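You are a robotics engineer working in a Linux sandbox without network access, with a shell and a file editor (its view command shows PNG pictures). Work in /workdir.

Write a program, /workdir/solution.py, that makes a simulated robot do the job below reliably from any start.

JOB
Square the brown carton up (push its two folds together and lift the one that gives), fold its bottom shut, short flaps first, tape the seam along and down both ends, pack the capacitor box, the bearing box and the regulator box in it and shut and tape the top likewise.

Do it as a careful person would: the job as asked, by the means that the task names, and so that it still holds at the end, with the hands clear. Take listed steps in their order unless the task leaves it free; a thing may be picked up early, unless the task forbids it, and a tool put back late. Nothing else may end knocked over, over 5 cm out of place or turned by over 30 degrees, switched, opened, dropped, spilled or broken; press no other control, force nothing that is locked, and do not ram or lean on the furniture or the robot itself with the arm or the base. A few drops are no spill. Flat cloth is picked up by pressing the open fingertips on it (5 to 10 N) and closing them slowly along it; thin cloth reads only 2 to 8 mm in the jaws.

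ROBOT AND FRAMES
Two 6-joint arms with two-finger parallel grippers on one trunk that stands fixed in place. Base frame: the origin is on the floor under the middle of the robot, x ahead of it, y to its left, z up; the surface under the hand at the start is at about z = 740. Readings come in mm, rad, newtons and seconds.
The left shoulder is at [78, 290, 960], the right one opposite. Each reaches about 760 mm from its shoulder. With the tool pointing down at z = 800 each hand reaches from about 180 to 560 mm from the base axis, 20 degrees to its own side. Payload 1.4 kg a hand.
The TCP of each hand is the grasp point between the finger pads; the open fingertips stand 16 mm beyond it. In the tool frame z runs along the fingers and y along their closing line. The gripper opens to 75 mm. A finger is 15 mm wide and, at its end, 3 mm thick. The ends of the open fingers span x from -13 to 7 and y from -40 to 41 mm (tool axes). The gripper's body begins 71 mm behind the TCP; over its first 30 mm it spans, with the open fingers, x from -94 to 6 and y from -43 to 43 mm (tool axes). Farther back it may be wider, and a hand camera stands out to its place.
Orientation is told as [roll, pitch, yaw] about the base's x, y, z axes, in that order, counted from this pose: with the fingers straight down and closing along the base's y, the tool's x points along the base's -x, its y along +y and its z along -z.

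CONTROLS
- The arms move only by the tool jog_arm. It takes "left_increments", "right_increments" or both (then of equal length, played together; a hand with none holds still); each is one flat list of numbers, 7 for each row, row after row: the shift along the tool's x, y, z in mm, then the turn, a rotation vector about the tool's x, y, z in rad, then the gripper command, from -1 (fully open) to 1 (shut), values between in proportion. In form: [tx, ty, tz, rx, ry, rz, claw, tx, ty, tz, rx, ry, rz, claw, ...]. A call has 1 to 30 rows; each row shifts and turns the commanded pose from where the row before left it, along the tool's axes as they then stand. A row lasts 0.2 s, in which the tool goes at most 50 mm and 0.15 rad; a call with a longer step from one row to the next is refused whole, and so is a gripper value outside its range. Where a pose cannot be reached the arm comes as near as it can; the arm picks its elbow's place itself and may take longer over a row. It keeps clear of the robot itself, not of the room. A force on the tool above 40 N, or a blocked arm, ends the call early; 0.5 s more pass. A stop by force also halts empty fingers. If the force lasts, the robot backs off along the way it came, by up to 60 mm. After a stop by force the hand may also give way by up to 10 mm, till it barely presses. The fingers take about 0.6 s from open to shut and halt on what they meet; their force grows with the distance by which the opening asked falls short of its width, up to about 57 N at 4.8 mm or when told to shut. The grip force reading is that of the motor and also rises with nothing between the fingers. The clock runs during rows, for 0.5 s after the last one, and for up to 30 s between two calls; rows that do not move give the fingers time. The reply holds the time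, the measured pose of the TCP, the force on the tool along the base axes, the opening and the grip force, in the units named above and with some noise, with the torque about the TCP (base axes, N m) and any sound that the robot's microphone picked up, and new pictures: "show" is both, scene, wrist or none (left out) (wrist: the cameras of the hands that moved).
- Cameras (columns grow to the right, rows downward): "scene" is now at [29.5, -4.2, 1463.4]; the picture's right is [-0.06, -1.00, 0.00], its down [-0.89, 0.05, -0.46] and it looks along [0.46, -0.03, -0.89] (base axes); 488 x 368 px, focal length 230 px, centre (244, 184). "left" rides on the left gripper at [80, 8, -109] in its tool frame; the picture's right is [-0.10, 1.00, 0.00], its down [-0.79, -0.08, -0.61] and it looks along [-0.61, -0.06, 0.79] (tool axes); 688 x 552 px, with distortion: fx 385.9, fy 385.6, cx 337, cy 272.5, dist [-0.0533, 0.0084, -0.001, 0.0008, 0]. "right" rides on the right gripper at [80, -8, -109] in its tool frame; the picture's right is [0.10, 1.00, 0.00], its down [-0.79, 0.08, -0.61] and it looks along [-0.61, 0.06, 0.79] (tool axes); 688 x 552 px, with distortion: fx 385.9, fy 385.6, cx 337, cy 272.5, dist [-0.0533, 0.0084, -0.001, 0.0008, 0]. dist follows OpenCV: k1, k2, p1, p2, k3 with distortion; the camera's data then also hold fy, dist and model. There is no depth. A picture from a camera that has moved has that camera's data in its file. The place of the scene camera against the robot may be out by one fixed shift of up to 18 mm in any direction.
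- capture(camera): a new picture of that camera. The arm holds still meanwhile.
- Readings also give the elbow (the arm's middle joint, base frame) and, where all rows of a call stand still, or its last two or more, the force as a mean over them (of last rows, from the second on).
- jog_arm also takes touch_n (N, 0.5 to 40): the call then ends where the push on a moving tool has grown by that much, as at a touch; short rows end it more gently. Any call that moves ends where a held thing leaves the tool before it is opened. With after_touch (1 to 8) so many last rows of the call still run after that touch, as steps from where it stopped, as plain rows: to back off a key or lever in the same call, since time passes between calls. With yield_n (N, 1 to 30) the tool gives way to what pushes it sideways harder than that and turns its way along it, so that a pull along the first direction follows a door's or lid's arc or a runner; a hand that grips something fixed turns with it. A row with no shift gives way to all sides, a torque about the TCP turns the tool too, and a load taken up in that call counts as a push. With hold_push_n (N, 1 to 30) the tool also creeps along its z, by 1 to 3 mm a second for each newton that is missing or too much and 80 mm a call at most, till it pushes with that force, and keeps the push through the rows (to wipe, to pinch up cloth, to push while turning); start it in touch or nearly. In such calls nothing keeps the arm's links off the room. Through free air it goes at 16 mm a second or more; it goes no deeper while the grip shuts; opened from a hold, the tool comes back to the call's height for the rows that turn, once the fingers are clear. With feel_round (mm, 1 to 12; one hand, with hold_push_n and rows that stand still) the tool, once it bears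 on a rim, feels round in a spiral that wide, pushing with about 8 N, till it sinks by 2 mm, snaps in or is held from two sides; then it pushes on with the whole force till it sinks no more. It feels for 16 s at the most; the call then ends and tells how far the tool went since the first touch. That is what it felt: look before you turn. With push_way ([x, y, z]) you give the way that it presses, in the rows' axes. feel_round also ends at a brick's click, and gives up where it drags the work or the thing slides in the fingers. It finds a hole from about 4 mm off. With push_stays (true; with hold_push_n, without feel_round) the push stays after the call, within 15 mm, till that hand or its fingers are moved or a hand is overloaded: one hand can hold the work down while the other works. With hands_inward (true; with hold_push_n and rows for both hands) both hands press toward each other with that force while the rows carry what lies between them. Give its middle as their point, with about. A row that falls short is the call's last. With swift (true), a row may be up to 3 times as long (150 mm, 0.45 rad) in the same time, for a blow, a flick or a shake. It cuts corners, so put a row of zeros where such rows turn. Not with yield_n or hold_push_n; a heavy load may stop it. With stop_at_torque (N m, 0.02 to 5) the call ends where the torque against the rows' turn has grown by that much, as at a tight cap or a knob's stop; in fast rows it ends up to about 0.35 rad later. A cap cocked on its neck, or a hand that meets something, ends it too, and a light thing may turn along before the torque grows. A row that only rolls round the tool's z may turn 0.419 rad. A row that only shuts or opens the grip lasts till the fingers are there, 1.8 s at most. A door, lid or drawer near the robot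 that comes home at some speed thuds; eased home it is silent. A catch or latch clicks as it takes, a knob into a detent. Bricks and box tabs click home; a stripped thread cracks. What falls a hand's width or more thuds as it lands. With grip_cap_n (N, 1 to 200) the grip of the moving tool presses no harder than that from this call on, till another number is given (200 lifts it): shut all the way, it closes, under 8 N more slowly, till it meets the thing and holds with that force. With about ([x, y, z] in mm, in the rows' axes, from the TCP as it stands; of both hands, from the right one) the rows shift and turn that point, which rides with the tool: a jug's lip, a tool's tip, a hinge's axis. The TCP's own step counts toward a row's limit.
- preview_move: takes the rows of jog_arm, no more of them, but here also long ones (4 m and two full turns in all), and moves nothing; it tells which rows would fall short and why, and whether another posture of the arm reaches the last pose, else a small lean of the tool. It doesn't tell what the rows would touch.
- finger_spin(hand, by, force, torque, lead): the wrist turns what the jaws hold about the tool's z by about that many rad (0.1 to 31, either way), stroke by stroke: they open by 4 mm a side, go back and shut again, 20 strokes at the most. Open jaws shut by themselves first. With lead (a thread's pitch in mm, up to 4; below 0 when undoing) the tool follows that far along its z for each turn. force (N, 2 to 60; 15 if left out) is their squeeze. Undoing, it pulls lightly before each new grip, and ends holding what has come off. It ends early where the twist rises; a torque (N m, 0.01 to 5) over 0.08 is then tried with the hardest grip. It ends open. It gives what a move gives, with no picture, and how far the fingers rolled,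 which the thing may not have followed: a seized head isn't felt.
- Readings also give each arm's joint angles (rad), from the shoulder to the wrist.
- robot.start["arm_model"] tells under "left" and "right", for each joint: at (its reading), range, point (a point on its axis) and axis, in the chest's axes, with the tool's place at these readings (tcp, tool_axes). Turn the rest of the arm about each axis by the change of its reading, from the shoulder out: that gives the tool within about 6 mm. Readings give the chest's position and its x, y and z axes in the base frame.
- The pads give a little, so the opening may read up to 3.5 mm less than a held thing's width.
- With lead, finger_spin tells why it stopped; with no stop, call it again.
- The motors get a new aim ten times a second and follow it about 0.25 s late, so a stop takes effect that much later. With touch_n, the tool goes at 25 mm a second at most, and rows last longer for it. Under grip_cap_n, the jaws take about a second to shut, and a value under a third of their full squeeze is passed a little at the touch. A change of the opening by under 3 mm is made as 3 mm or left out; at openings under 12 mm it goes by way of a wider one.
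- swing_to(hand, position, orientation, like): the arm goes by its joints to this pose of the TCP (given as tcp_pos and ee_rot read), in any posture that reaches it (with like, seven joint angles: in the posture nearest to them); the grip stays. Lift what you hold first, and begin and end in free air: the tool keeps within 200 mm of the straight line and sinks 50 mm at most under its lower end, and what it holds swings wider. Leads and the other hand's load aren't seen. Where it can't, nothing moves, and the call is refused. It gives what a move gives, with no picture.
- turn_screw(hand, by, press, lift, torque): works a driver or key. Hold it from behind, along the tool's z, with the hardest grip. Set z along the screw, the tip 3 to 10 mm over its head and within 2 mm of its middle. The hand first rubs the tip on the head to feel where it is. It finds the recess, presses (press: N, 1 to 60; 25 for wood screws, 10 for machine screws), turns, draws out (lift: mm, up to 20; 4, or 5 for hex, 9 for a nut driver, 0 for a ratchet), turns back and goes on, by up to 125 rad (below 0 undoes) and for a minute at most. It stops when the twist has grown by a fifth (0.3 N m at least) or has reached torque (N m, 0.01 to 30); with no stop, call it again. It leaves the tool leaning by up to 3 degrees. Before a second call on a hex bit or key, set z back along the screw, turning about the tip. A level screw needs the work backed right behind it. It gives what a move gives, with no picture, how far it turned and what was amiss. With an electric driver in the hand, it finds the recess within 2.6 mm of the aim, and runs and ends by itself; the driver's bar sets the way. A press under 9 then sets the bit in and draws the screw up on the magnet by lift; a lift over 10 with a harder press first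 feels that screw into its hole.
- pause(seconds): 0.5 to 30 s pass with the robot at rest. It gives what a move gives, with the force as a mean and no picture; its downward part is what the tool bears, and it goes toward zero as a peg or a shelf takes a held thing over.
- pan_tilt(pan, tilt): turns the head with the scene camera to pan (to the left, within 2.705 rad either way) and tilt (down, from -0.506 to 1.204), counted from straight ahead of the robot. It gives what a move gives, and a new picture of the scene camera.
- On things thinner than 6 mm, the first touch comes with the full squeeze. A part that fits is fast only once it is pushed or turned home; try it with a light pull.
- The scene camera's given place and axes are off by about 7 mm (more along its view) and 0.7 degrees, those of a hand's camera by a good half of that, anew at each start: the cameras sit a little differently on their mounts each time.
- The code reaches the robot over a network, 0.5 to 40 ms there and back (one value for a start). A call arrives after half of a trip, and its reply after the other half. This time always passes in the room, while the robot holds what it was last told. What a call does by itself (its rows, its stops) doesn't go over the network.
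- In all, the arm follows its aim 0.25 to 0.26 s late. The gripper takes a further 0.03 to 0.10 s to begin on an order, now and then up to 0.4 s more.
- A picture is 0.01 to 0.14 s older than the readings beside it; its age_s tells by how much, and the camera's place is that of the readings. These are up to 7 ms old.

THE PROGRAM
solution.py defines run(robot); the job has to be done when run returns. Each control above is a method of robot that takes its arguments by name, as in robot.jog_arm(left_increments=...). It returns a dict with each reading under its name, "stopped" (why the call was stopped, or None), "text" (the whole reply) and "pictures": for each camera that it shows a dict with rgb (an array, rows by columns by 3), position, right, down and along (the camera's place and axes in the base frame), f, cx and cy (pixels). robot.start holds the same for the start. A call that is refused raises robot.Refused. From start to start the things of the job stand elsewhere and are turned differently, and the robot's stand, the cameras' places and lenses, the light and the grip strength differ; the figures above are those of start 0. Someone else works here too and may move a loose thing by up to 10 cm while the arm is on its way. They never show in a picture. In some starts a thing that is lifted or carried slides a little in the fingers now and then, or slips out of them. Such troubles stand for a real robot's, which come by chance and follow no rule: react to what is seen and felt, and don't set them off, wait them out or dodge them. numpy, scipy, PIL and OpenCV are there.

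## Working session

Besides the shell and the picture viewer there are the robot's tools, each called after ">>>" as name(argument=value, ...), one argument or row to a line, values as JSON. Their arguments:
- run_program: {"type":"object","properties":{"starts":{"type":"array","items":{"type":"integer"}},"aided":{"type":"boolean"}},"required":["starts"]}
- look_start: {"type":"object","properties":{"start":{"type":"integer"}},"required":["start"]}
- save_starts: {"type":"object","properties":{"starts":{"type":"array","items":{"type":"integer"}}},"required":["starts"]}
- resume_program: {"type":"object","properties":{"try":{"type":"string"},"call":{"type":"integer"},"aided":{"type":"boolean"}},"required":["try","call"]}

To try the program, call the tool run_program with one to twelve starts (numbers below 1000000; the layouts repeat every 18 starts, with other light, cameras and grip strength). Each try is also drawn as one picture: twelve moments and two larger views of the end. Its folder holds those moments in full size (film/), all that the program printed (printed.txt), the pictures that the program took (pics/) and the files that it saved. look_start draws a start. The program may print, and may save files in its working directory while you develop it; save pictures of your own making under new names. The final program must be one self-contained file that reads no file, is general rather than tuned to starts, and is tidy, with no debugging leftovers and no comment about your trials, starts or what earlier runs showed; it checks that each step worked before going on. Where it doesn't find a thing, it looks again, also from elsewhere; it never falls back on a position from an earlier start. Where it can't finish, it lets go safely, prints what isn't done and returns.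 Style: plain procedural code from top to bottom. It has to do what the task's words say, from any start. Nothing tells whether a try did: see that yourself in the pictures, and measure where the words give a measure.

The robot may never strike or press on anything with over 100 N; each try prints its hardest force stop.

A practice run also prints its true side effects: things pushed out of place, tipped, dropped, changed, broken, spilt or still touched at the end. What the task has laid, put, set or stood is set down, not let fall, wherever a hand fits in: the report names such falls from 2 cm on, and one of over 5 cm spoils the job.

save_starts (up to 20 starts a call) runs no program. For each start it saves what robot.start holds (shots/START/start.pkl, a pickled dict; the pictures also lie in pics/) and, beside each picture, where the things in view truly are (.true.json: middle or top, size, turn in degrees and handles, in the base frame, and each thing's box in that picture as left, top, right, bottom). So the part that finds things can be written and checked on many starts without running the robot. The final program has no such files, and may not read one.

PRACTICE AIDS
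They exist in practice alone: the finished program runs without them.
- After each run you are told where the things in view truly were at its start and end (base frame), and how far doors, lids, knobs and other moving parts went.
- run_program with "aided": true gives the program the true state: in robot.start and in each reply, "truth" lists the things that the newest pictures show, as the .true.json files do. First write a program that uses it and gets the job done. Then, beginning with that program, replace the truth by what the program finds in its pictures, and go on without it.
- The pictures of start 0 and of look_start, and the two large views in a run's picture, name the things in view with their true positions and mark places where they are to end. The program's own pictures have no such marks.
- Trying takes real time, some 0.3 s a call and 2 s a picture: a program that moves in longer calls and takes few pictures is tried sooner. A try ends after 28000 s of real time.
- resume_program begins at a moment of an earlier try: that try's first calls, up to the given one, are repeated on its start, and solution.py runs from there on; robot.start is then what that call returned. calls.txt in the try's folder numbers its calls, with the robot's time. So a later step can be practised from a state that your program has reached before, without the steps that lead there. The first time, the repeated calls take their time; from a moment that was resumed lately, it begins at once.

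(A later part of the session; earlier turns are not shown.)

```bash
cd /workdir/src; sed -n 222,832p c_job.py
```

```text
    move({"right": [shifted(tipped(90, 35), 80 * Z)]})
    step_aside("right")
    look_at_carton("lying", stance)
    require(carton["stance"] == stance, "the carton does not stand")


def lead_carton(path, step, twist=0.0):
    """Takes the carton between two fingertips on its end walls and leads their midpoint along (place, direction)s."""
    def station(middle, yaw, force, spare=0, rise=0):
        along, aims = turn(yaw * Z) @ X, {}
        for hand, side in SIDE.items():
            tip = middle - side * (LENGTH / 2 + BOARD + spare) * along + rise * Z
            aims[hand] = loaded(hand, poker(hand, tip, turn(side * twist * Z) @ along, side * 38), side * force * along)
        return aims

    first, last = path[0], path[-1]
    move({hand: route(hand, station(*first, 0, 45, 90)[hand], station(*first, 0, 25)[hand]) for hand in SIDE}, opening=0)
    confirm_carton()
    move(together(station(*first, 0), station(*first, 8)), step=10)
    move(together(*(station(*numbers, 8) for numbers in path), station(*last, 0), station(*last, 0, 25)), step=step, spin=0.1)
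    move({hand: route(hand, station(*last, 0, 45, 90)[hand], aside(hand)) for hand in SIDE})


def slide_carton(site):
    look_at_carton()
    at, yaw = state["carton"]["at"], state["carton"]["yaw"]
    lead_carton([(at + way * (site["at"] - at) + (rim_height() - TABLE - 35) * Z, yaw + way * (site["yaw"] - yaw))
                 for way in np.linspace(0, 1, 5)], 20)
    look_at_carton()
    require(carton_near(site, 25), "the carton did not come along")


def carton_near(site, limit):
    carton = state["carton"]
    return np.linalg.norm(carton["at"] - site["at"]) < limit and abs(carton["yaw"] - site["yaw"]) < limit / 150


# ---------------------------------------------------------------- flaps

def rim_height():
    """Height of the long flaps' hinges on the side that is up."""
    return TABLE + HEIGHT + (FLAP if state["carton"]["stance"] == "inverted" else BOARD / 2)


def long_hinge(side):
    """Middle of the hinge of the far (side 1) or the near (side -1) long flap."""
    carton, (along, across) = state["carton"], carton_axes()
    wall = WIDTH * blend(along, across, np.degrees(carton["skew"]))
    return carton["at"] + side * (wall + BOARD * across) / 2 + (rim_height() - TABLE) * Z


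def hold_near_flap(holder):
    """Pinches the near long flap and slides the carton to the work place by it. Returns the hand's pose."""
    def hold(hinge, toward):
        return hinge - HOLD_BACK * toward + 48 * Z, axes(toward - Z, -toward)

    look_at_carton()
    carton, toward = state["carton"], SIDE[holder] * carton_axes()[0]
    pinch = hold(long_hinge(-1), toward)
    move({holder: route(holder, shifted(pinch, 70 * Z - 30 * toward)) + [shifted(pinch, 55 * Z)]}, opening=55)
    confirm_carton()
    move({holder: [pinch]}, step=28)
    take_hold(holder, "long flap", BOARD)
    carton.update(at=WORK_PLACE, yaw=-np.pi / 2)
    pinch = hold(WORK_PLACE + (rim_height() - TABLE) * Z - (WIDTH + BOARD) / 2 * X, -SIDE[holder] * Y)
    move({holder: [pinch, loaded(holder, pinch, -4 * Z)]}, step=20)
    carton.update(carton_in(look("scene")) or {})
    return pinch


def fold_short_flap(holder, pusher, tilt):
    """One hand holds the carton; the other pushes the short flap on its side as far past shut as it goes."""
    pinch = hold_near_flap(holder)
    carton, (along, across) = state["carton"], carton_axes()
    out, loose = SIDE[holder] * along, not carton["floor"] and carton["flaps"]["right"] < LOCKING_FOLD
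    hinge = long_hinge(-1) + (LENGTH + BOARD) / 2 * out + (WIDTH + BOARD) / 2 * across - BOARD * Z

    # A loose carton is pushed close to the held wall, so that the flap folds before the walls skew.
    def push(angle):
        outward = blend(out, Z, max(angle, 0))
        tip = hinge + PUSH_RADIUS * (np.cos(rad(max(angle, 0))) * Z - np.sin(rad(angle)) * out) + 4 * outward
        nearer = np.interp(angle, (25, 65, 120), (20 + 19 * loose, 20, 8))
        facing = blend(out, -across, np.interp(angle, (25, 65), (8 * loose, 0)))
        return tip - nearer * across, axes(blend(-Z, -facing, np.interp(angle, (10, 100, 165), (45, 33, 3))), facing)

    # The long flap is held leaning outward, or it would bar the short one.
    def hold(force):
        R = turn(rad(tilt) * along)
        return loaded(holder, (pinch[0] + 48 * (R @ Z - Z), R @ pinch[1]), force)

    move({pusher: route(pusher, shifted(push(-60), 40 * out + 10 * Z)) + [push(-55)], holder: [hold(-4 * Z)]})
    hinge += carton_offset(pusher)
    reach = hinge - pose_of(holder)[0]
    move({pusher: [push(-10)]}, step=12, opening=45)
    angle, force, radial, stalls = -5.0, 1.5, 0.0, 0
    while angle < 175 and stalls < (1 if angle > 145 else 5):
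        goal = min(angle + 14, 185)
        press = force * blend(out, Z, max(angle, 0))
        state["opening"][pusher] = np.interp(goal, (50, 85), (45, 15))
        move({pusher: [loaded(pusher, push(goal), radial * blend(Z, -out, angle) - press)],
              holder: [hold(0.8 * press * (1, 1, 0) - 4 * Z)]}, step=12)
        hinge[:2] = (pose_of(holder)[0] + reach)[:2]
        arm = pose_of(pusher)[0] - 4 * blend(out, Z, max(angle, 0)) - hinge
        reached = 90 - np.degrees(np.arctan2(arm[2], -arm @ out))
        note("F %.1f %.1f angle %.0f r %.0f" % (force, radial, reached, np.hypot(arm @ out, arm[2])))
        force = np.clip(force + 0.1 * (goal + 3 - reached), 0, 10)
        radial = np.clip(0.7 * radial + 0.15 * (PUSH_RADIUS - np.hypot(arm @ out, arm[2])), -3, 3)
        angle, stalls = max(angle, reached), (stalls + 1) * (reached < angle + 3)
    note("folded", pusher, round(angle), tilt)
    back = [push(a) for a in np.linspace(angle, min(angle, 75), 4)]
    move({pusher: back + [shifted(push(min(angle, 60)), 30 * Z + 60 * out)], holder: [hold(-2 * Z)]}, step=25)
    move({holder: [pinch]})
    grip(holder, 45)
    move({holder: [shifted(pinch, 65 * Z)]})
    step_aside("left", "right")
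    carton["flaps"][pusher] = min(max(carton["flaps"][pusher], KEPT_FOLD * angle), 90)


def fold_short_flaps():
    """Folds the right short flap till it holds the carton square, then both far enough past shut to stay level."""
    flaps = state["carton"]["flaps"]
    for tilt in (5, 5, 5, 9, 9, 9, 12):
        holder, pusher = ("left", "right") if flaps["right"] < max(LOCKING_FOLD, flaps["left"]) else ("right", "left")
        if flaps[pusher] < 83:
            fold_short_flap(holder, pusher, tilt)
            look_at_carton()
            if abs(state["carton"]["skew"] - np.pi / 2) > rad(13):
                flaps.update(left=0.0, right=10.0)
    require(min(flaps["left"], flaps["right"]) > 77, "a short flap does not stay folded")


def crease_long_flap(name):
    """Pinches the left end of a long flap, slides the carton to the taping place and rolls the flap over its hinge."""
    look_at_carton()
    carton, side = state["carton"], 1 if name == "far" else -1

    def pinch(angle, depth=19, radius=61):
        along, across = carton_axes()
        up = blend(Z, -side * across, angle)
        swing = turn(max(rad(-88) - carton["yaw"], 0) * Z)
        return long_hinge(side) + (depth - LENGTH / 2) * along + radius * up, swing @ axes(along - 0.35 * up, -up)

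    move({"left": route("left", pinch(0, -40, 100)) + [pinch(0, -30, 60)]}, opening=45)
    confirm_carton()
    move({"left": [pinch(0)]}, step=20)
    take_hold("left", "long flap", BOARD)
    carton.update(FAR_CREASE_SITE if side > 0 else TAPE_SITE)
    move({"left": [pinch(0)]}, step=20, spin=0.08)
    along, across = carton_axes()
    move({"left": [loaded("left", pinch(angle), -7 * Z, long_hinge(side) - 30 * along, side * min(angle / 40, 0.35) * along)
                   for angle in (0, 0, 10, 20, 35, 50, 65, 82)]}, step=10, spin=0.1)
    ask("pause", seconds=6)
    note("rolled", np.degrees(turn_between(pinch(82)[1], pose_of("left")[1])))
    require(np.linalg.norm(turn_between(pinch(82)[1], pose_of("left")[1])) < rad(25), f"the {name} long flap did not fold")
    move({"left": [pinch(65), pinch(43)]}, step=12)
    grip("left", 30)
    move({"left": [pinch(43, -40)]})
    carton["flaps"][name] = 43.0


# ---------------------------------------------------------------- the tape gun

def gun_grasp(place, yaw):
    return place + turn(yaw * Z) @ GUN_GRASP[0], turn(yaw * Z) @ GUN_GRASP[1]


def gun_near(place, yaw):
    return np.linalg.norm((state["gun"][0] - place)[:2]) < 32 and abs(wrapped(heading(state["gun"][1]) - yaw)) < rad(13)


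def lead_gun(path):
    """Takes the resting gun by its handle at the first pose, leads it through the others and lets go."""
    move({"right": route("right", above("right", path[0], 130)) + [above("right", path[0], 75)]}, opening=70)
    offset = gun_offset()
    path = [shifted(pose, offset) for pose in path]
    move({"right": [shifted(path[0], 40 * Z), path[0]]}, step=20)
    take_hold("right", "tape gun's handle", 27)
    move({"right": [loaded("right", pose, 3 * Z) for pose in path] + path[-1:]}, step=20, spin=0.1)
    grip("right", 70)
    move({"right": [leaned_into_reach("right", shifted(path[-1], height * Z - 40 * path[-1][1][:, 2])) for height in (10, 80)]})
    step_aside("right")


def shift_gun(goal, goal_yaw):
    """Slides the gun to a place, and turns it as far toward a direction as the wrist allows."""
    place, G = state["gun"]
    shift, choices = (goal - place) * (1, 1, 0), []
    for way, share in itertools.product((1, -1), np.linspace(0, 1, 9)):
        path = []
        for t in np.linspace(0, 1, 6):
            swing = turn(t * share * wrapped(goal_yaw - heading(G)) * Z)
            tip = place + t * (shift + 12 * unit(shift)) + swing @ G @ GUN_HANDLE - 13 * Z
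            out = (tip - (60, -300, 0)) * (1, 1, 0)
            pointing = blend(-Z, unit(out), np.interp(np.linalg.norm(out), (420, 600), (0, 45)))
            path.append((tip, axes(pointing, way * swing @ G @ X * (1, 1, 0))))
        choices.append((all(reachable("right", pose, 0.06) for pose in path), share, path))
    lead_gun(max(choices, key=lambda choice: choice[:2])[2])


def roll_gun_over():
    """Rolls the gun about its handle, away from the carton, onto its edge."""
    place, G = state["gun"]
    handle, axis, path = place + G @ GUN_HANDLE, unit(G @ X * (1, 1, 0)), []
    for angle in rad(np.linspace(0, 72, 7)):
        origin, rolled = resting_gun(turn(angle * axis) @ G, (0, 0, 0))
        R = turn(angle * axis) @ axes(-Z, -axis)
        path.append((vec(*handle[:2], (origin + rolled @ GUN_HANDLE)[2]) + 10 * R[:, 2], R))
    lead_gun(path)


def tip_gun():
    """Nudges the gun off its edge with a fingertip on its roll: right side up, where there is room for that."""
    place, G = state["gun"]
    hub = place + G @ GUN_HUB

    def room(way):
        return min(inside_table(hub + 90 * way), np.linalg.norm(hub + 90 * way - state["carton"]["at"]) - 150, 20)

    way, R = max((-G[:, 2], G[:, 2]), key=room), axes(-Z, (60, -300, 0) - hub)
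    over, beside, through, clear = (leaned_into_reach("right", (hub + reach * way + height * Z, R))
                                    for reach, height in ((-70, 150), (-60, 38), (30, 45), (0, 150)))
    move({"right": route("right", over) + [beside]}, opening=0)
    move({"right": [through, clear]}, step=15)
    step_aside("right")


def bring_gun(site):
    """Gets the gun to lie right side up at a site."""
    for _ in range(9):
        locate_gun()
        facing = round(state["gun"][1][2, 2])
        goal = site if facing > 0 else GUN_ROLLING_SITE
        if not facing:
            tip_gun()
        elif not gun_near(*goal):
            shift_gun(*goal)
        elif facing < 0:
            roll_gun_over()
        else:
            return
    raise RuntimeError("the tape gun does not come to its place")


def carrying_gun(pose, force=0 * Z):
    """The aim that holds the gun at the hand's pose and presses its roller with a force."""
    G = pose[1] @ state["gun in hand"][1].T
    origin = pose[0] - G @ state["gun in hand"][0]
    moment = np.cross(G @ (ROLLER - GUN_BALANCE), force) / 1000
    return loaded("right", pose, GUN_WEIGHT * Z + force, origin + G @ GUN_BALANCE, moment)


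def gun_aim(roller, along, lean, force=0 * Z):
    """The aim for the gun upright on its roller, with its handle leaning against the carton's direction."""
    down = blend(-Z, along, lean)
    G = axes(np.cross(down, blend(along, Z, lean)), down)
    tip, R = state["gun in hand"]
    return carrying_gun((roller + G @ (tip - ROLLER), G @ R), force)


def gun_waiting(height=45):
    return gun_aim(vec(450, -485, TABLE + height), turn(rad(-70) * Z) @ X, 0)


def gun_spheres(pose):
    spheres = np.array([(33 + 30 * np.cos(angle), 7.5 + 30 * np.sin(angle), 0, 30) for angle in np.arange(8) * np.pi / 4]
                       + [(x, y, z, 13) for x, y in ((141, -50), (125, -24)) for z in (-17, 17)])
    return np.c_[pose[0] + (spheres[:, :3] - GUN_GRASP[0]) @ GUN_GRASP[1] @ pose[1].T, spheres[:, 3]]


def gun_rising(pose):
    """Aims that turn the gun from lying to upright, no higher than it takes to clear table and carton."""
    carton, aims = state["carton"], []
    bulk = LENGTH + 10, WIDTH + 10, rim_height() - TABLE + FLAP * np.cos(rad(min(carton["flaps"].values())))
    start, end = (solve_arm("right", aim)[0] for aim in (carrying_gun(shifted(pose, 50 * Z)), gun_waiting()))
    for q in np.linspace(start, end, 11)[1:-1]:
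        aim = arm_chain("right", q)[-1]
        for lift in range(0, 260, 10):
            spheres = gun_spheres(shifted(aim, (lift - 40) * Z))
            if (spheres[:, 2] - spheres[:, 3]).min() > TABLE + 25 and clearance(spheres, carton["at"], carton["yaw"], bulk) > 30:
                break
        aims.append(shifted(aim, lift * Z))
    return [carrying_gun(shifted(pose, 50 * Z))] + aims + [gun_waiting()]


def take_gun():
    if "right" in state["holding"]:
        return
    bring_gun(GUN_REST)
    pose = gun_grasp(state["gun"][0], heading(state["gun"][1]))
    move({"right": route("right", shifted(pose, 100 * Z)) + [shifted(pose, 70 * Z)]}, opening=60)
    pose = shifted(pose, gun_offset())
    move({"right": [shifted(pose, 55 * Z), pose]}, step=20)
    settle("right", pose)
    take_hold("right", "tape gun's handle", 23)
    state["gun in hand"] = GUN_GRASP
    note("gun held")
    move({"right": [carrying_gun(shifted(pose, 10 * Z))] + gun_rising(pose)}, step=30)


def rest_gun():
    if "right" in state["holding"]:
        pose = gun_grasp(*GUN_REST)
        state["gun in hand"] = GUN_GRASP
        move({"right": gun_rising(pose)[::-1]}, step=30)
        move({"right": [carrying_gun(shifted(pose, 20 * Z)), pose]}, step=12)
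        grip("right", 60)
        del state["gun in hand"]
        move({"right": [shifted(pose, 100 * Z)]})
        step_aside("right")
    bring_gun(GUN_REST)


def return_gun():
    bring_gun(state["gun home"])


# ---------------------------------------------------------------- taping

def seam_top():
    return state["carton"]["at"] + (rim_height() + BOARD / 2 - TABLE) * Z


def roller_at():
    """Where the readings put the roller: along the seam, across it and above it."""
    (tip, R), (grasp, Q) = pose_of("right"), state["gun in hand"]
    return turn(-state["carton"]["yaw"] * Z) @ (tip + R @ Q.T @ (ROLLER - grasp) - seam_top())


def roll(*stations):
    """Runs the roller through stations: place along the seam, height over it, lean, and the push both ways.

    It is steered back onto the last station in those directions in which it does not bear on the carton.
    """
    along, (place, height, _, push, press) = carton_axes()[0], stations[-1]
    goal, free = vec(place, 0, height), vec(not push and not press, 1, not press)
    frame, heard = turn(state["carton"]["yaw"] * Z), ""
    for way in (stations, stations[-1:], stations[-1:]):
        heard += move({"right": [gun_aim(seam_top() + frame @ (state["steering"] + (place, 0, height)), along, lean,
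                                         push * along - press * Z) for place, height, lean, push, press in way]}, step=10)
        error = free * (goal - roller_at())
        state["steering"] = np.clip(state["steering"] + 0.7 * error, -35, 35)
        note("roll", np.round(stations[-1]), state["steering"].round(), heard)
        if abs(error).max() < 5:
            break
    return heard


def press_flaps():
    """Comes down astride both long flaps with the open left hand and holds them shut."""
    carton, (along, across) = state["carton"], carton_axes()
    spot = seam_top() - 40 * along
    R = above("left", (spot, axes(along - Z, -along)), 70)[1]
    move({"left": route("left", (spot - 90 * along + 100 * Z, R)) + [(spot + 70 * Z, R)]}, opening=75)
    confirm_carton()
    spot += carton_offset("left") @ across * across
    for height, force, opening in ((66, 0, 75), (46, 0, 75), (38, 2, 60), (24, 5, 50), (0, 13, 50)):
        move({"left": [loaded("left", (spot + height * Z, R), force * (0.15 * along - Z))]}, step=12, opening=opening)
    note("pressed", turn(-carton["yaw"] * Z) @ (pose_of("left")[0] - spot))
    require(abs(pose_of("left")[0][2] - spot[2]) < 20, "the long flaps did not shut")


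def sight_gun():
    """Measures in one picture where the carton is and how the gun sits in the fingers."""
    view, (tip, R) = look("scene"), pose_of("right")
    G = R @ state["gun in hand"][1].T
    shift, twist, share = displacement(view, gun_shape(view, tip - G @ GUN_GRASP[0], G), tip)
    require(share > 0.25, "the tape gun is not seen in the hand")
    G = twist @ G
    state["gun in hand"] = GUN_GRASP[0] - G.T @ shift, G.T @ R
    state["carton"].update(carton_in(view, flaps=SHUT) or {})
    note("sighted", share)


def feel_far_wall():
    """Corrects the carton's place by the roller that bears on its far end wall."""
    error = roller_at()[0] - 121
    require(abs(error) < 30, "the far end wall was missed")
    state["carton"]["at"] = state["carton"]["at"] + error * carton_axes()[0]


def start_tape():
    """Sticks the tape low on the far end wall and rolls it up and onto the seam."""
    (along, _), top = carton_axes(), seam_top()
    move({"right": [gun_waiting(top[2] - TABLE), gun_aim(top + 160 * along + 5 * Z, along, -8)]})
    sight_gun()
    state["steering"] = np.zeros(3)
    roll((155, -58, -10, 0, 0))
    roll((135, -58, -10, 0, 0), (120, -58, -10, -3.5, 0))
    feel_far_wall()
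    roll((121, -58, -10, -4, 0), (121, -50, -10, -4, 0), (121, -40, -10, -4, 0))
    feel_far_wall()
    heard = roll((121, -30, -9, -4, 0), (121, -20, -7, -4, 0))

    # The roller climbs in small steps till it slips in over the corner.
    for height in range(-12, 40, 6):
        heard += roll((117 - height / 3, height, -4, -1.8, 0))
        if roller_at()[0] < 111:
            break
    require("rip" in heard, "the tape did not take")
    level = roller_at()[2]
    heard += roll((104, level, -3, 0, 0), (104, level - 3, -3, 0, 5))
    level = roller_at()[2]
    heard += roll((85, level, -2, -1, 6), (70, level, -1, -1, 6))
    require(roller_at()[0] < 95, "the roller caught on the carton's edge")
    heard += roll((50, level, 0, -1, 7), (35, level, 0, -1, 10))
    state["carton"]["flaps"].update(SHUT)
    return heard


def hold_far_edge():
    (along, across), top = carton_axes(), seam_top()
    hold = top - 65 * along + 55 * across, axes(blend(blend(along, -across, 47), -Z, 25), -Z) @ turn(rad(-70) * Z)
    now = pose_of("left")
    move({"left": [now, shifted(now, 30 * Z - 20 * along)]})
    move({"left": route("left", shifted(hold, 25 * Z))}, opening=0)
    move({"left": [hold, loaded("left", hold, -13 * Z - 2 * along)]}, step=15)


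def finish_tape():
    """Rolls on along the seam, leans the blade clear, feels for the near edge and rolls down the wall."""
    level, heard = roller_at()[2] + 3, ""
    for place, lean, pull in ((0, 4, -1), (-30, 9, -1), (-52, 14, -0.5), (-58, 28, 0), (-63, 41, 0), (-68, 54, 0)):
        heard += roll((place, level, lean, pull, 5))
    level = roller_at()[2]
    for place in np.arange(-78, -165, -8):
        heard += roll((place, level, 54, 0, 4))
        if roller_at()[2] < level - 8:
            break
    wall = roller_at()[0] + 3
    require(-160 < wall < -95, "the near end wall was missed")
    heard += roll((wall - 2, level - 16, 57, 0, 0), (wall - 2, level - 29, 60, 0, 0))
    for depth, push in ((29, 3), (35, 5), (46, 5)):
        heard += roll((roller_at()[0] + 2, level - depth, 60, push, 0))
    roll((roller_at()[0] + 2, level - 58, 60, 5, 0))
    return heard


def cut_tape():
    """Tips the blade against the wall."""
    wall, _, height = roller_at()
    cut = any("snap" in roll((wall, height - (60 - lean) / 3, lean, 4, 0)) for lean in (44, 36, 28, 20, 12))
    roll((wall - 35, -45, 25, 0, 0), (wall - 35, 50, 25, 0, 0))
    return cut


def tape_shows():
    """Whether the head camera sees tape all along the seam and down the near end."""
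    view, (along, across), top = look("scene"), carton_axes(), seam_top()
    line = vec(*[top + place * along for place in range(-100, 101, 20)],
               *[top - (LENGTH / 2 + BOARD) * along - depth * Z for depth in (15, 30)])
    tape, card = (sample(view, view["hsv"][..., 1], line - offset * across) for offset in (0, 50))
    note("tape", (100 * (tape - card)).round())
    return (tape - card).min() > 0.06


def withdraw_gun():
    (along, _), top = carton_axes(), seam_top()
    if roller_at()[1] > -100:
        move({"right": [gun_aim(top + max(roller_at()[0], 0) * along + 60 * Z, along, 10), gun_waiting(top[2] + 60 - TABLE)]})
    move({"right": [gun_waiting()]})


def tape_seam():
    """Holds the long flaps shut and runs the tape up the far end, along the seam and down the near end."""
    look_at_carton()
    if not carton_near(TAPE_SITE, 25):
        step_aside("left")
        rest_gun()
        slide_carton(TAPE_SITE)
    take_gun()
    press_flaps()
    heard = start_tape()
    hold_far_edge()
    heard += finish_tape()
    cut = cut_tape()
    withdraw_gun()
    now = pose_of("left")
    move({"left": [now, shifted(now, 50 * Z - 30 * carton_axes()[0])]})
    step_aside("left")
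    look_at_carton()
    require(tape_shows() and cut and "snap" not in heard, "the tape does not run from end to end")


# ---------------------------------------------------------------- turning over and packing

def lay_on_side():
    """Lifts the carton between two fingertips off its middle, so that it swings its opening toward the robot."""
    carton = state["carton"]

    # Standing on its open flaps, the carton has the outline that it will have upright.
    carton.update(floor=True, flaps=dict.fromkeys(SHUT, 0.0))
    look_at_carton("upright", "lying")
    if carton["stance"] != "lying":
        lead_carton([(carton["at"] + reach * carton_axes()[1] + height * Z, carton["yaw"])
                     for reach, height in ((-40, 111), (-40, 190), (-5, 190), (0, 125))], 10, rad(14))
        note("turned")
        look_at_carton("upright", "lying")
    require(carton["stance"] == "lying", "the carton did not turn over")


def in_carton(aside, height):
    """The left hand upright in the open carton, with its fingers closing across it."""
    along, across = carton_axes()
    tip = state["carton"]["at"] + 5 * along + aside * across + (2 * BOARD + height) * Z
    return leaned_into_reach("left", (tip, axes(-Z, -along)))


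def lower_box(aside, level):
    """Lowers the box in the hand, and tells whether it got down to the carton's floor."""
    move({"left": [in_carton(aside, level + 45)]}, step=20)
    settle("left", in_carton(aside, level + 45))
    move({"left": [shifted(state["aim"]["left"], -47 * Z)]}, step=9)
    note("down", pose_of("left")[0] - in_carton(aside, level)[0])
    return pose_of("left")[0][2] < in_carton(aside, level + 16)[0][2]


def pack_box(name, side):
    """Sets a box down on the carton's floor: toward the far (side 1) or the near (-1) wall, or between the others."""
    locate_boxes()
    look_at_carton()
    take_box(name)
    level = state["box in hand"][2][2]
    over = in_carton(0, level + 200)
    move({"left": route("left", above("left", shifted(over, -175 * carton_axes()[0]), 5), over)})
    confirm_carton()
    move({"left": [in_carton(0, level + 165)]})
    state["carton"]["at"] = state["carton"]["at"] + carton_offset("left") * (1, 1, 0)
    move({"left": [in_carton(0, level + 130), in_carton(8 * side, level + 90)]}, step=20)
    require(any(lower_box(aside, level) for aside in ([15 * side, 22 * side] if side else [3, 10, -4, 16, -10])),
            f"the {name} finds no room in the carton")
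    release_box(9)
    move({"left": [in_carton(15 * side, level + 35), in_carton(-16 * side, 60)]}, step=20)
    if side:
        grip("left", 0)
        move({"left": [in_carton(-16 * side, 12)]}, step=12)
        for opening, place in ((20, -8), (38, 0), (52, 3)):
            move({"left": [in_carton(place * side, 12)]}, step=4, opening=opening)
        note("spread")
        grip("left", 40)
    move({"left": [in_carton(0, 70), in_carton(0, 130), over]}, step=25)
    look("left")
    step_aside("left")
    state["packed"].append(name)


# ---------------------------------------------------------------- the job

def shutting(side):
    return [(f"fold the short flaps of the {side}", fold_short_flaps),
            (f"take the tape gun for the {side}", take_gun),
            (f"fold the far long flap of the {side}", crease_long_flap, "far"),
            (f"fold the near long flap of the {side}", crease_long_flap, "near"),
            (f"tape the {side}", tape_seam),
            (f"lay the tape gun down after the {side}", rest_gun),
            (f"slide the carton back after the {side}", slide_carton, TURNING_SITE)]


STEPS = [("find the things", survey),
         ("clear the work place", clear_work_place),
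         ("square the carton up", square_up),
         ("stand the carton bottom up", stand_up, "inverted", WORK_PLACE - 110 * Y, -np.pi / 2),
         *shutting("bottom"),
         ("lay the carton on its side", lay_on_side),
         ("stand the carton upright", stand_up, "upright", WORK_PLACE, PACK_YAW),
         ("pack the capacitor box", pack_box, "capacitor box", 1),
         ("pack the bearing box", pack_box, "bearing box", -1),
         ("pack the regulator box", pack_box, "regulator box", 0),
         *shutting("top"),
         ("put the tape gun back", return_gun)]


def let_go():
    """Takes the load off the arms and draws them clear. A box is set down; the tape gun stays in the hand."""
    for hand, thing in (("right", "gun in hand"), ("left", "box in hand")):
        pose = pose_of(hand)
        if gap_of(hand) < 1 or thing not in state:
            state.pop(thing, None)
            state["holding"].discard(hand)
            move({hand: [pose]})
            grip(hand, min(75, gap_of(hand) + 12), grip_cap_n=200)
            move({hand: [above(hand, shifted(pose, -30 * pose[1][:, 2]), 50)]})
            grip(hand, 75)
        elif hand == "right":
            move({hand: [carrying_gun(pose), carrying_gun(shifted(pose, 50 * Z))]})
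            withdraw_gun()
            continue
        else:
            move({hand: [above(hand, pose, TABLE + 230 - pose[0][2])]})
            step_aside(hand)
            stock_box()
        step_aside(hand)


def attempt(step, *arguments):
    for left in reversed(range(3)):
        try:
            return step(*arguments)
        except RuntimeError as trouble:
            note("!!", trouble)
            if not left:
                raise
            let_go()


def begin(robot):
    state.clear()
    state.update(robot=robot, reading={name: value for name, value in robot.start.items() if name != "pictures"})
    state.update(aim={hand: pose_of(hand) for hand in SIDE}, opening={hand: 75.0 for hand in SIDE}, holding=set())
    state.update(head=None, mounts={}, white={}, packed=[], handled=set())
    state["bare table"] = vec(*itertools.product(range(280, 570, 10), range(-620, 330, 10), [TABLE]))
    state["carton"] = dict(stance="lying", yaw=-np.pi / 2, skew=rad(2), floor=False, flaps=dict.fromkeys(SHUT, 0.0))
```

```bash
cd /workdir/src; cat rl; echo; cat fl; echo; cat mk
```

```text
#!/bin/bash
../l $1 | grep ' roll ' | awk -v a=${2:-0} -v b=${3:-9999} '$1>=a && $1<=b' | sed 's/heard: //g; s/roll //; s/roller/r/; s/true/t/; s/lean //'

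#!/usr/bin/env python3
exec(open('/workdir/src/util.py').read())
a,b=map(int,sys.argv[2].split('-')); h=sys.argv[3]; o='left' if h=='right' else 'right'
for k,kind,extra in states(sys.argv[1]):
    if a<=k<=b and kind=='jog_arm':
        t=true_state(); B=turn(-t['yaw']*Z); p=B@(pose_of(h)[0]-t['at'])-(0,0,rim_height()-TABLE-BOARD); p[0]=LENGTH/2+SIDE[h]*p[0]
        q=B@(pose_of(o)[0]-t['at'])
        fl=" ".join("".join(w[0] for w in n.split()[1::-1]) + f"={x['now']:.0f}" for n,x in DEV['truth'].items() if 'flap' in n and abs(x['now'])>2)
        print(k,'in/across/up',p.round(),'r %.0f a %.0f'%(np.hypot(p[0],p[2]),np.degrees(np.arctan2(p[0],p[2]))),'F',np.round(state['reading'][h+'_ft_force']),'hold',q[:2].round(),'w %.0f yaw %.0f'%tuple(np.degrees([t['skew'],t['yaw']])),fl)

#!/bin/bash
# ./mk [count] [run call] ; LOOK=b_look.py for vision
cd /workdir/src
R=None; n=${2/./_start}; [[ $n == *start* ]] || n="${n}_*"; [ -n "$2" ] && R="('$(basename $(ls -d ../runs/$n | tail -1))',$3)"
(cat a_base.py ${LOOK:-b_look.py} c_job.py devwrap.py $EXTRA; echo "RESUME=$R; COUNT=${1:-99}") > ../solution.py
[ -z "$NODRY" ] && python3 dry.py $V
```

```bash
cd /workdir/src; ./rl 082.45 215 240; echo; ./rl 082.50 460 520; 
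```

```text
 223 [155 -58 -10 0 0] [-2 -0 -1] [418 -261] r [157 -2 -56] -10 t [162 3 -49]
 224 [120 -58 -10 -4 0] [-2 -2 -3] rip [418 -261] r [118 2 -54] -11 t [126 5 -48]
 225 [121 -40 -10 -4 0] [-2 -3 1] rip [418 -261] r [117 -1 -45] -10 t [127 4 -39]
 226 [121 -40 -10 -4 0] [-2 -3 2] rip [418 -261] r [117 -1 -41] -10 t [127 4 -35]
 227 [121 -20 -7 -4 0] [-2 -3 1] rip [418 -260] r [117 -2 -18] -7 t [127 1 -11]
 228 [121 -12 -4 -2 0] [-2 -4 -4] rip [418 -260] r [113 1 -3] -5 t [121 6 6]
 229 [121 -12 -4 -2 0] [-2 -6 -9] rip [418 -260] r [114 1 -4] -4 t [121 3 5]
 230 [121 -12 -4 -2 0] [-2 -9 -13] rip [418 -260] r [116 3 -6] -3 t [121 7 4]
 231 [119 -6 -4 -2 0] [-2 -11 -13] [418 -260] r [116 0 -6] -3 t [124 5 3]
 232 [117 0 -4 -2 0] [-2 -10 -10] [418 -260] r [113 -2 -4] -3 t [120 2 7]
 233 [115 6 -4 -2 0] [-2 -7 -7] [418 -260] r [104 -5 3] -5 t [111 -3 12]
 234 [104 -1 -3 0 5] [-2 -2 -7] [418 -260] r [118 -9 -8] -0 t [124 -6 3]
 235 [104 -1 -3 0 5] [-2 3 -7] [418 -260] r [119 -9 -9] -0 t [124 -6 2]
 236 [104 -1 -3 0 5] [-2 7 -7] [418 -260] r [120 -7 -14] -0 t [128 -3 -4]
 237 [70 -15 -1 -1 6] [-2 9 -7] rip [408 -246] r [120 -3 -37] 4 t [127 -1 -25]

 467 [155 -58 -10 0 0] [-5 -1 -10] [422 -255] r [160 -3 -44] -8 t [159 5 -46]
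 468 [155 -58 -10 0 0] [-6 -2 -12] [422 -255] r [155 -4 -56] -9 t [152 4 -57]
 469 [120 -58 -10 -4 0] [-6 -3 -7] rip [422 -255] r [126 -3 -66] -8 t [127 6 -68]
 470 [120 -58 -10 -4 0] [-6 -3 -3] rip [422 -255] r [126 -3 -63] -8 t [127 4 -65]
 471 [120 -58 -10 -4 0] [-6 -4 -2] riprip [422 -255] r [126 -4 -60] -8 t [128 5 -63]
 472 [121 -40 -10 -4 0] [-6 -4 1] snap, rip [422 -255] r [126 -4 -44] -9 t [127 4 -46]
 473 [121 -20 -7 -4 0] [-6 -4 -2] rip [422 -255] r [126 -4 -16] -6 t [127 3 -18]
 474 [121 -12 -4 -2 0] [-6 -5 -4] [422 -255] r [128 -3 -10] -3 t [128 4 -13]
 475 [119 -6 -4 -2 0] [-6 -5 -4] [422 -255] r [128 -4 -5] -3 t [126 4 -8]
 476 [117 0 -4 -2 0] [-6 -5 -4] [422 -255] r [128 -5 -2] -2 t [128 0 -5]
 477 [115 6 -4 -2 0] [-6 -4 -4] [422 -255] r [125 -5 6] -2 t [124 3 3]
 478 [113 12 -4 -2 0] [-6 -4 -4] [422 -255] r [119 -5 12] -3 t [118 3 9]
 479 [111 18 -4 -2 0] [-6 -4 -3] [422 -255] r [110 -4 17] -4 t [109 2 14]
 480 [104 14 -3 0 5] [-6 -3 -3] rip [422 -255] r [115 -6 14] -1 t [112 1 12]
 481 [70 14 -1 -1 6] [-6 1 -3] [422 -255] r [110 -10 14] 4 t [110 -5 12]
 482 [70 14 -1 -1 6] [-6 5 -3] [422 -255] r [109 -9 14] 5 t [111 -4 12]
 502 [155 -58 -10 0 0] [-3 -3 -10] [420 -255] r [161 -0 -44] -8 t [159 9 -46]
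 503 [155 -58 -10 0 0] [-4 -4 -12] [420 -255] r [159 -3 -55] -9 t [159 7 -57]
 504 [120 -58 -10 -4 0] [-4 -3 -6] rip [420 -255] r [123 -6 -67] -9 t [128 3 -69]
 505 [120 -58 -10 -4 0] [-4 -2 -1] rip [420 -255] r [123 -6 -66] -9 t [129 2 -69]
 506 [120 -58 -10 -4 0] [-4 -2 0] riprip [420 -255] r [123 -5 -60] -9 t [128 3 -63]
 507 [121 -40 -10 -4 0] [-4 -1 1] snap, rip [420 -255] r [123 -5 -42] -9 t [128 2 -45]
 508 [121 -20 -7 -4 0] [-4 -3 -2] rip [420 -255] r [123 -2 -16] -7 t [128 5 -19]
 509 [121 -12 -4 -2 0] [-4 -4 -4] [420 -255] r [125 -3 -10] -3 t [129 3 -14]
 510 [119 -6 -4 -2 0] [-4 -5 -5] [420 -255] r [125 -3 -5] -3 t [127 5 -7]
 511 [117 0 -4 -2 0] [-4 -5 -4] [420 -255] r [125 -5 -1] -2 t [127 2 -3]
 512 [115 6 -4 -2 0] [-4 -5 -4] [420 -255] r [122 -5 5] -2 t [125 -0 2]
 513 [113 12 -4 -2 0] [-4 -4 -4] [420 -255] r [118 -5 11] -3 t [119 1 9]
 514 [111 18 -4 -2 0] [-4 -4 -3] [420 -255] r [107 -5 17] -4 t [109 -0 14]
 515 [104 14 -3 0 5] [-4 -2 -3] rip [420 -255] r [111 -8 14] -2 t [110 -2 12]
 516 [70 14 -1 -1 6] [-4 2 -3] [420 -255] r [104 -10 14] 4 t [110 -5 12]
 517 [70 14 -1 -1 6] [-4 5 -3] [420 -255] r [104 -9 14] 4 t [108 -5 12]
```

```bash
cd /workdir/src; ./rl 082.48 195 292; echo; ./rl 082.53 190 220; sed -n 1,189p devwrap.py | grep -n "roll" 
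```

```text
 216 [155 -58 -10 0 0] [-1 -4 -2] [395 -279] r [152 7 -55] -10 t [152 6 -47]
 217 [155 -58 -10 0 0] [-0 -4 -3] [395 -279] r [149 3 -56] -10 t [146 4 -48]
 218 [120 -58 -10 -4 0] [-0 -4 -4] rip [390 -272] r [126 2 -55] -10 t [125 -1 -47]
 219 [121 -40 -10 -4 0] [-0 -4 -2] rip [390 -272] r [125 2 -43] -10 t [126 1 -35]
 220 [121 -20 -7 -4 0] [-0 -3 -3] rip [390 -272] r [125 1 -18] -7 t [126 -1 -11]
 221 [121 -12 -4 -2 0] [-0 -4 -5] [390 -272] r [127 3 -9] -4 t [126 1 -2]
 222 [119 -6 -4 -2 0] [-0 -4 -5] [390 -272] r [124 2 -4] -4 t [124 2 3]
 223 [117 0 -4 -2 0] [-0 -4 -4] [390 -272] r [123 2 -2] -4 t [122 1 5]
 224 [115 6 -4 -2 0] [-0 -3 -3] [390 -272] r [115 1 6] -5 t [115 -2 12]
 225 [113 12 -4 -2 0] [-0 -1 -0] [390 -272] r [92 -1 8] -8 t [90 -2 15]
 226 [104 4 -3 0 5] [-0 0 -0] [390 -272] r [112 -0 5] -3 t [107 -1 13]
 227 [70 4 -1 -1 6] [-0 -1 -0] rip [390 -272] r [65 4 5] -3 t [61 3 12]
 228 [35 4 0 -1 10] [-0 1 -0] rip, rip [390 -272] r [37 1 5] -1 t [34 0 12]
 232 [0 7 4 -1 5] [-0 0 -0] rip [390 -272] r [-5 4 7] 2 t [-9 1 12]
 233 [-30 7 9 -1 5] [-0 -1 -0] rip [390 -272] r [-34 6 9] 8 t [-37 5 13]
 234 [-52 7 14 -0 5] [-0 -1 -0] rip [390 -272] r [-51 4 11] 13 t [-54 3 12]
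 235 [-58 7 28 0 5] [-0 -2 -0] [390 -272] r [-55 5 14] 27 t [-58 6 12]
 236 [-63 7 41 0 5] [-0 -3 -0] rip [390 -272] r [-61 5 14] 40 t [-61 8 12]
 237 [-68 7 54 0 5] [-0 -3 -0] [390 -272] r [-66 4 14] 53 t [-64 9 13]
 238 [-78 13 54 0 4] [-0 -2 -0] [390 -272] r [-73 2 14] 53 t [-72 6 13]
 239 [-86 13 54 0 4] [-0 -1 -0] [390 -272] r [-80 3 15] 54 t [-80 7 12]
 240 [-94 13 54 0 4] [-0 -0 -0] [390 -272] r [-87 3 15] 54 t [-87 9 12]
 241 [-102 13 54 0 4] [-0 -0 -0] [390 -272] r [-95 4 15] 54 t [-94 10 13]
 242 [-110 13 54 0 4] [-0 -0 -0] [390 -272] r [-105 5 15] 54 t [-104 9 12]
 243 [-118 13 54 0 4] [-0 -2 -0] [390 -272] r [-118 7 13] 53 t [-117 12 11]
 244 [-126 13 54 0 4] [-0 -4 -0] [390 -272] r [-134 7 -0] 51 t [-132 11 -3]
 245 [-137 -16 60 0 0] [-1 -1 -3] [390 -272] r [-133 1 -11] 59 t [-131 7 -15]
 246 [-135 -16 60 3 0] [-1 4 -7] [390 -272] r [-126 -3 -9] 61 t [-124 4 -11]
 247 [-135 -16 60 3 0] [-1 6 -9] [390 -272] r [-125 2 -12] 60 t [-124 10 -12]
 248 [-127 -22 60 5 0] [-1 3 -8] snap, rip [390 -272] r [-125 8 -22] 59 t [-125 18 -24]
 249 [-127 -33 60 5 0] [-1 0 -7] [390 -272] r [-125 9 -33] 59 t [-125 18 -34]
 250 [-127 -45 60 5 0] [-1 -2 -6] [390 -272] r [-126 7 -46] 59 t [-124 17 -46]
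 251 [-129 -52 44 4 0] [-1 0 -5] rip [390 -272] r [-124 2 -53] 44 t [-126 8 -57]
 252 [-129 -55 36 4 0] [-1 -2 -6] snap [391 -272] r [-123 8 -54] 37 t [-127 11 -57]
 253 [-164 50 25 0 0] [-0 -5 -6] [391 -272] r [-161 9 50] 24 t [-165 9 47]
 279 [155 -58 -10 0 0] [-1 -3 -2] [391 -274] r [153 7 -54] -10 t [151 7 -45]
 280 [120 -58 -10 -4 0] [-1 -4 -6] [386 -266] r [124 3 -53] -10 t [126 -0 -45]
 281 [121 -40 -10 -4 0] [-1 -1 -2] rip [379 -255] r [124 -5 -45] -12 t [126 -7 -37]
 282 [121 -40 -10 -4 0] [-1 -1 -2] rip [379 -255] r [124 -1 -39] -12 t [125 -3 -30]
 283 [121 -20 -7 -4 0] [-1 -4 -3] [378 -252] r [125 -2 -17] -7 t [127 -4 -10]
 284 [121 -12 -4 -2 0] [-1 -6 -9] [378 -252] r [123 -2 -3] -4 t [123 -5 3]
 285 [121 -12 -4 -2 0] [-1 -8 -11] [378 -252] r [127 -2 -8] -3 t [127 -4 -1]
 286 [119 -6 -4 -2 0] [-1 -9 -10] [378 -252] r [126 -4 -7] -3 t [126 -5 -1]
 287 [117 0 -4 -2 0] [-1 -8 -7] [378 -252] r [124 -7 -4] -3 t [122 -8 4]
 288 [115 6 -4 -2 0] [-1 -6 -5] [378 -252] r [111 -7 4] -5 t [109 -10 12]

 201 [155 -58 -10 0 0] [-2 -2 -4] [416 -259] r [163 7 -51] -9 t [153 3 -48]
 202 [155 -58 -10 0 0] [-2 -4 -4] [416 -259] r [160 5 -58] -10 t [150 1 -55]
 203 [120 -58 -10 -4 0] [-2 -4 -6] [416 -259] r [133 3 -55] -9 t [125 -1 -53]
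 204 [121 -40 -10 -4 0] [-2 -3 -6] rip [416 -259] r [132 1 -39] -9 t [126 -3 -37]
 205 [121 -20 -7 -4 0] [-2 -2 -2] [416 -259] r [132 1 -25] -7 t [127 -1 -23]
 206 [121 -20 -7 -4 0] [-2 -1 0] [416 -259] r [132 2 -23] -7 t [127 -1 -22]
 207 [121 -12 -4 -2 0] [-2 -3 -2] [416 -259] r [134 6 -8] -4 t [128 2 -6]
 208 [119 -6 -4 -2 0] [-2 -5 -3] [416 -259] r [134 5 -5] -3 t [127 3 -4]
 209 [117 0 -4 -2 0] [-2 -5 -4] [416 -259] r [129 3 3] -3 t [122 0 4]
 210 [115 6 -4 -2 0] [-2 -5 -3] [416 -259] r [128 3 5] -3 t [121 -0 6]
 211 [113 12 -4 -2 0] [-2 -1 -1] [416 -259] r [103 -4 10] -7 t [95 -8 12]
 212 [113 12 -4 -2 0] [-2 -1 -2] [416 -259] r [98 1 14] -8 t [89 -2 17]
142:        brief = a and a[0] in ("roll", "offset", "tape")
152:        if a and a[0] in ("roll", "sighted"):
155:            more += ["roller", (B @ (p + G @ (ROLLER - state["gun in hand"][0]) - top)).round(), "lean %.0f" % np.degrees(np.arctan2(G[:, 0] @ B[0], -G[2, 0]))]
```

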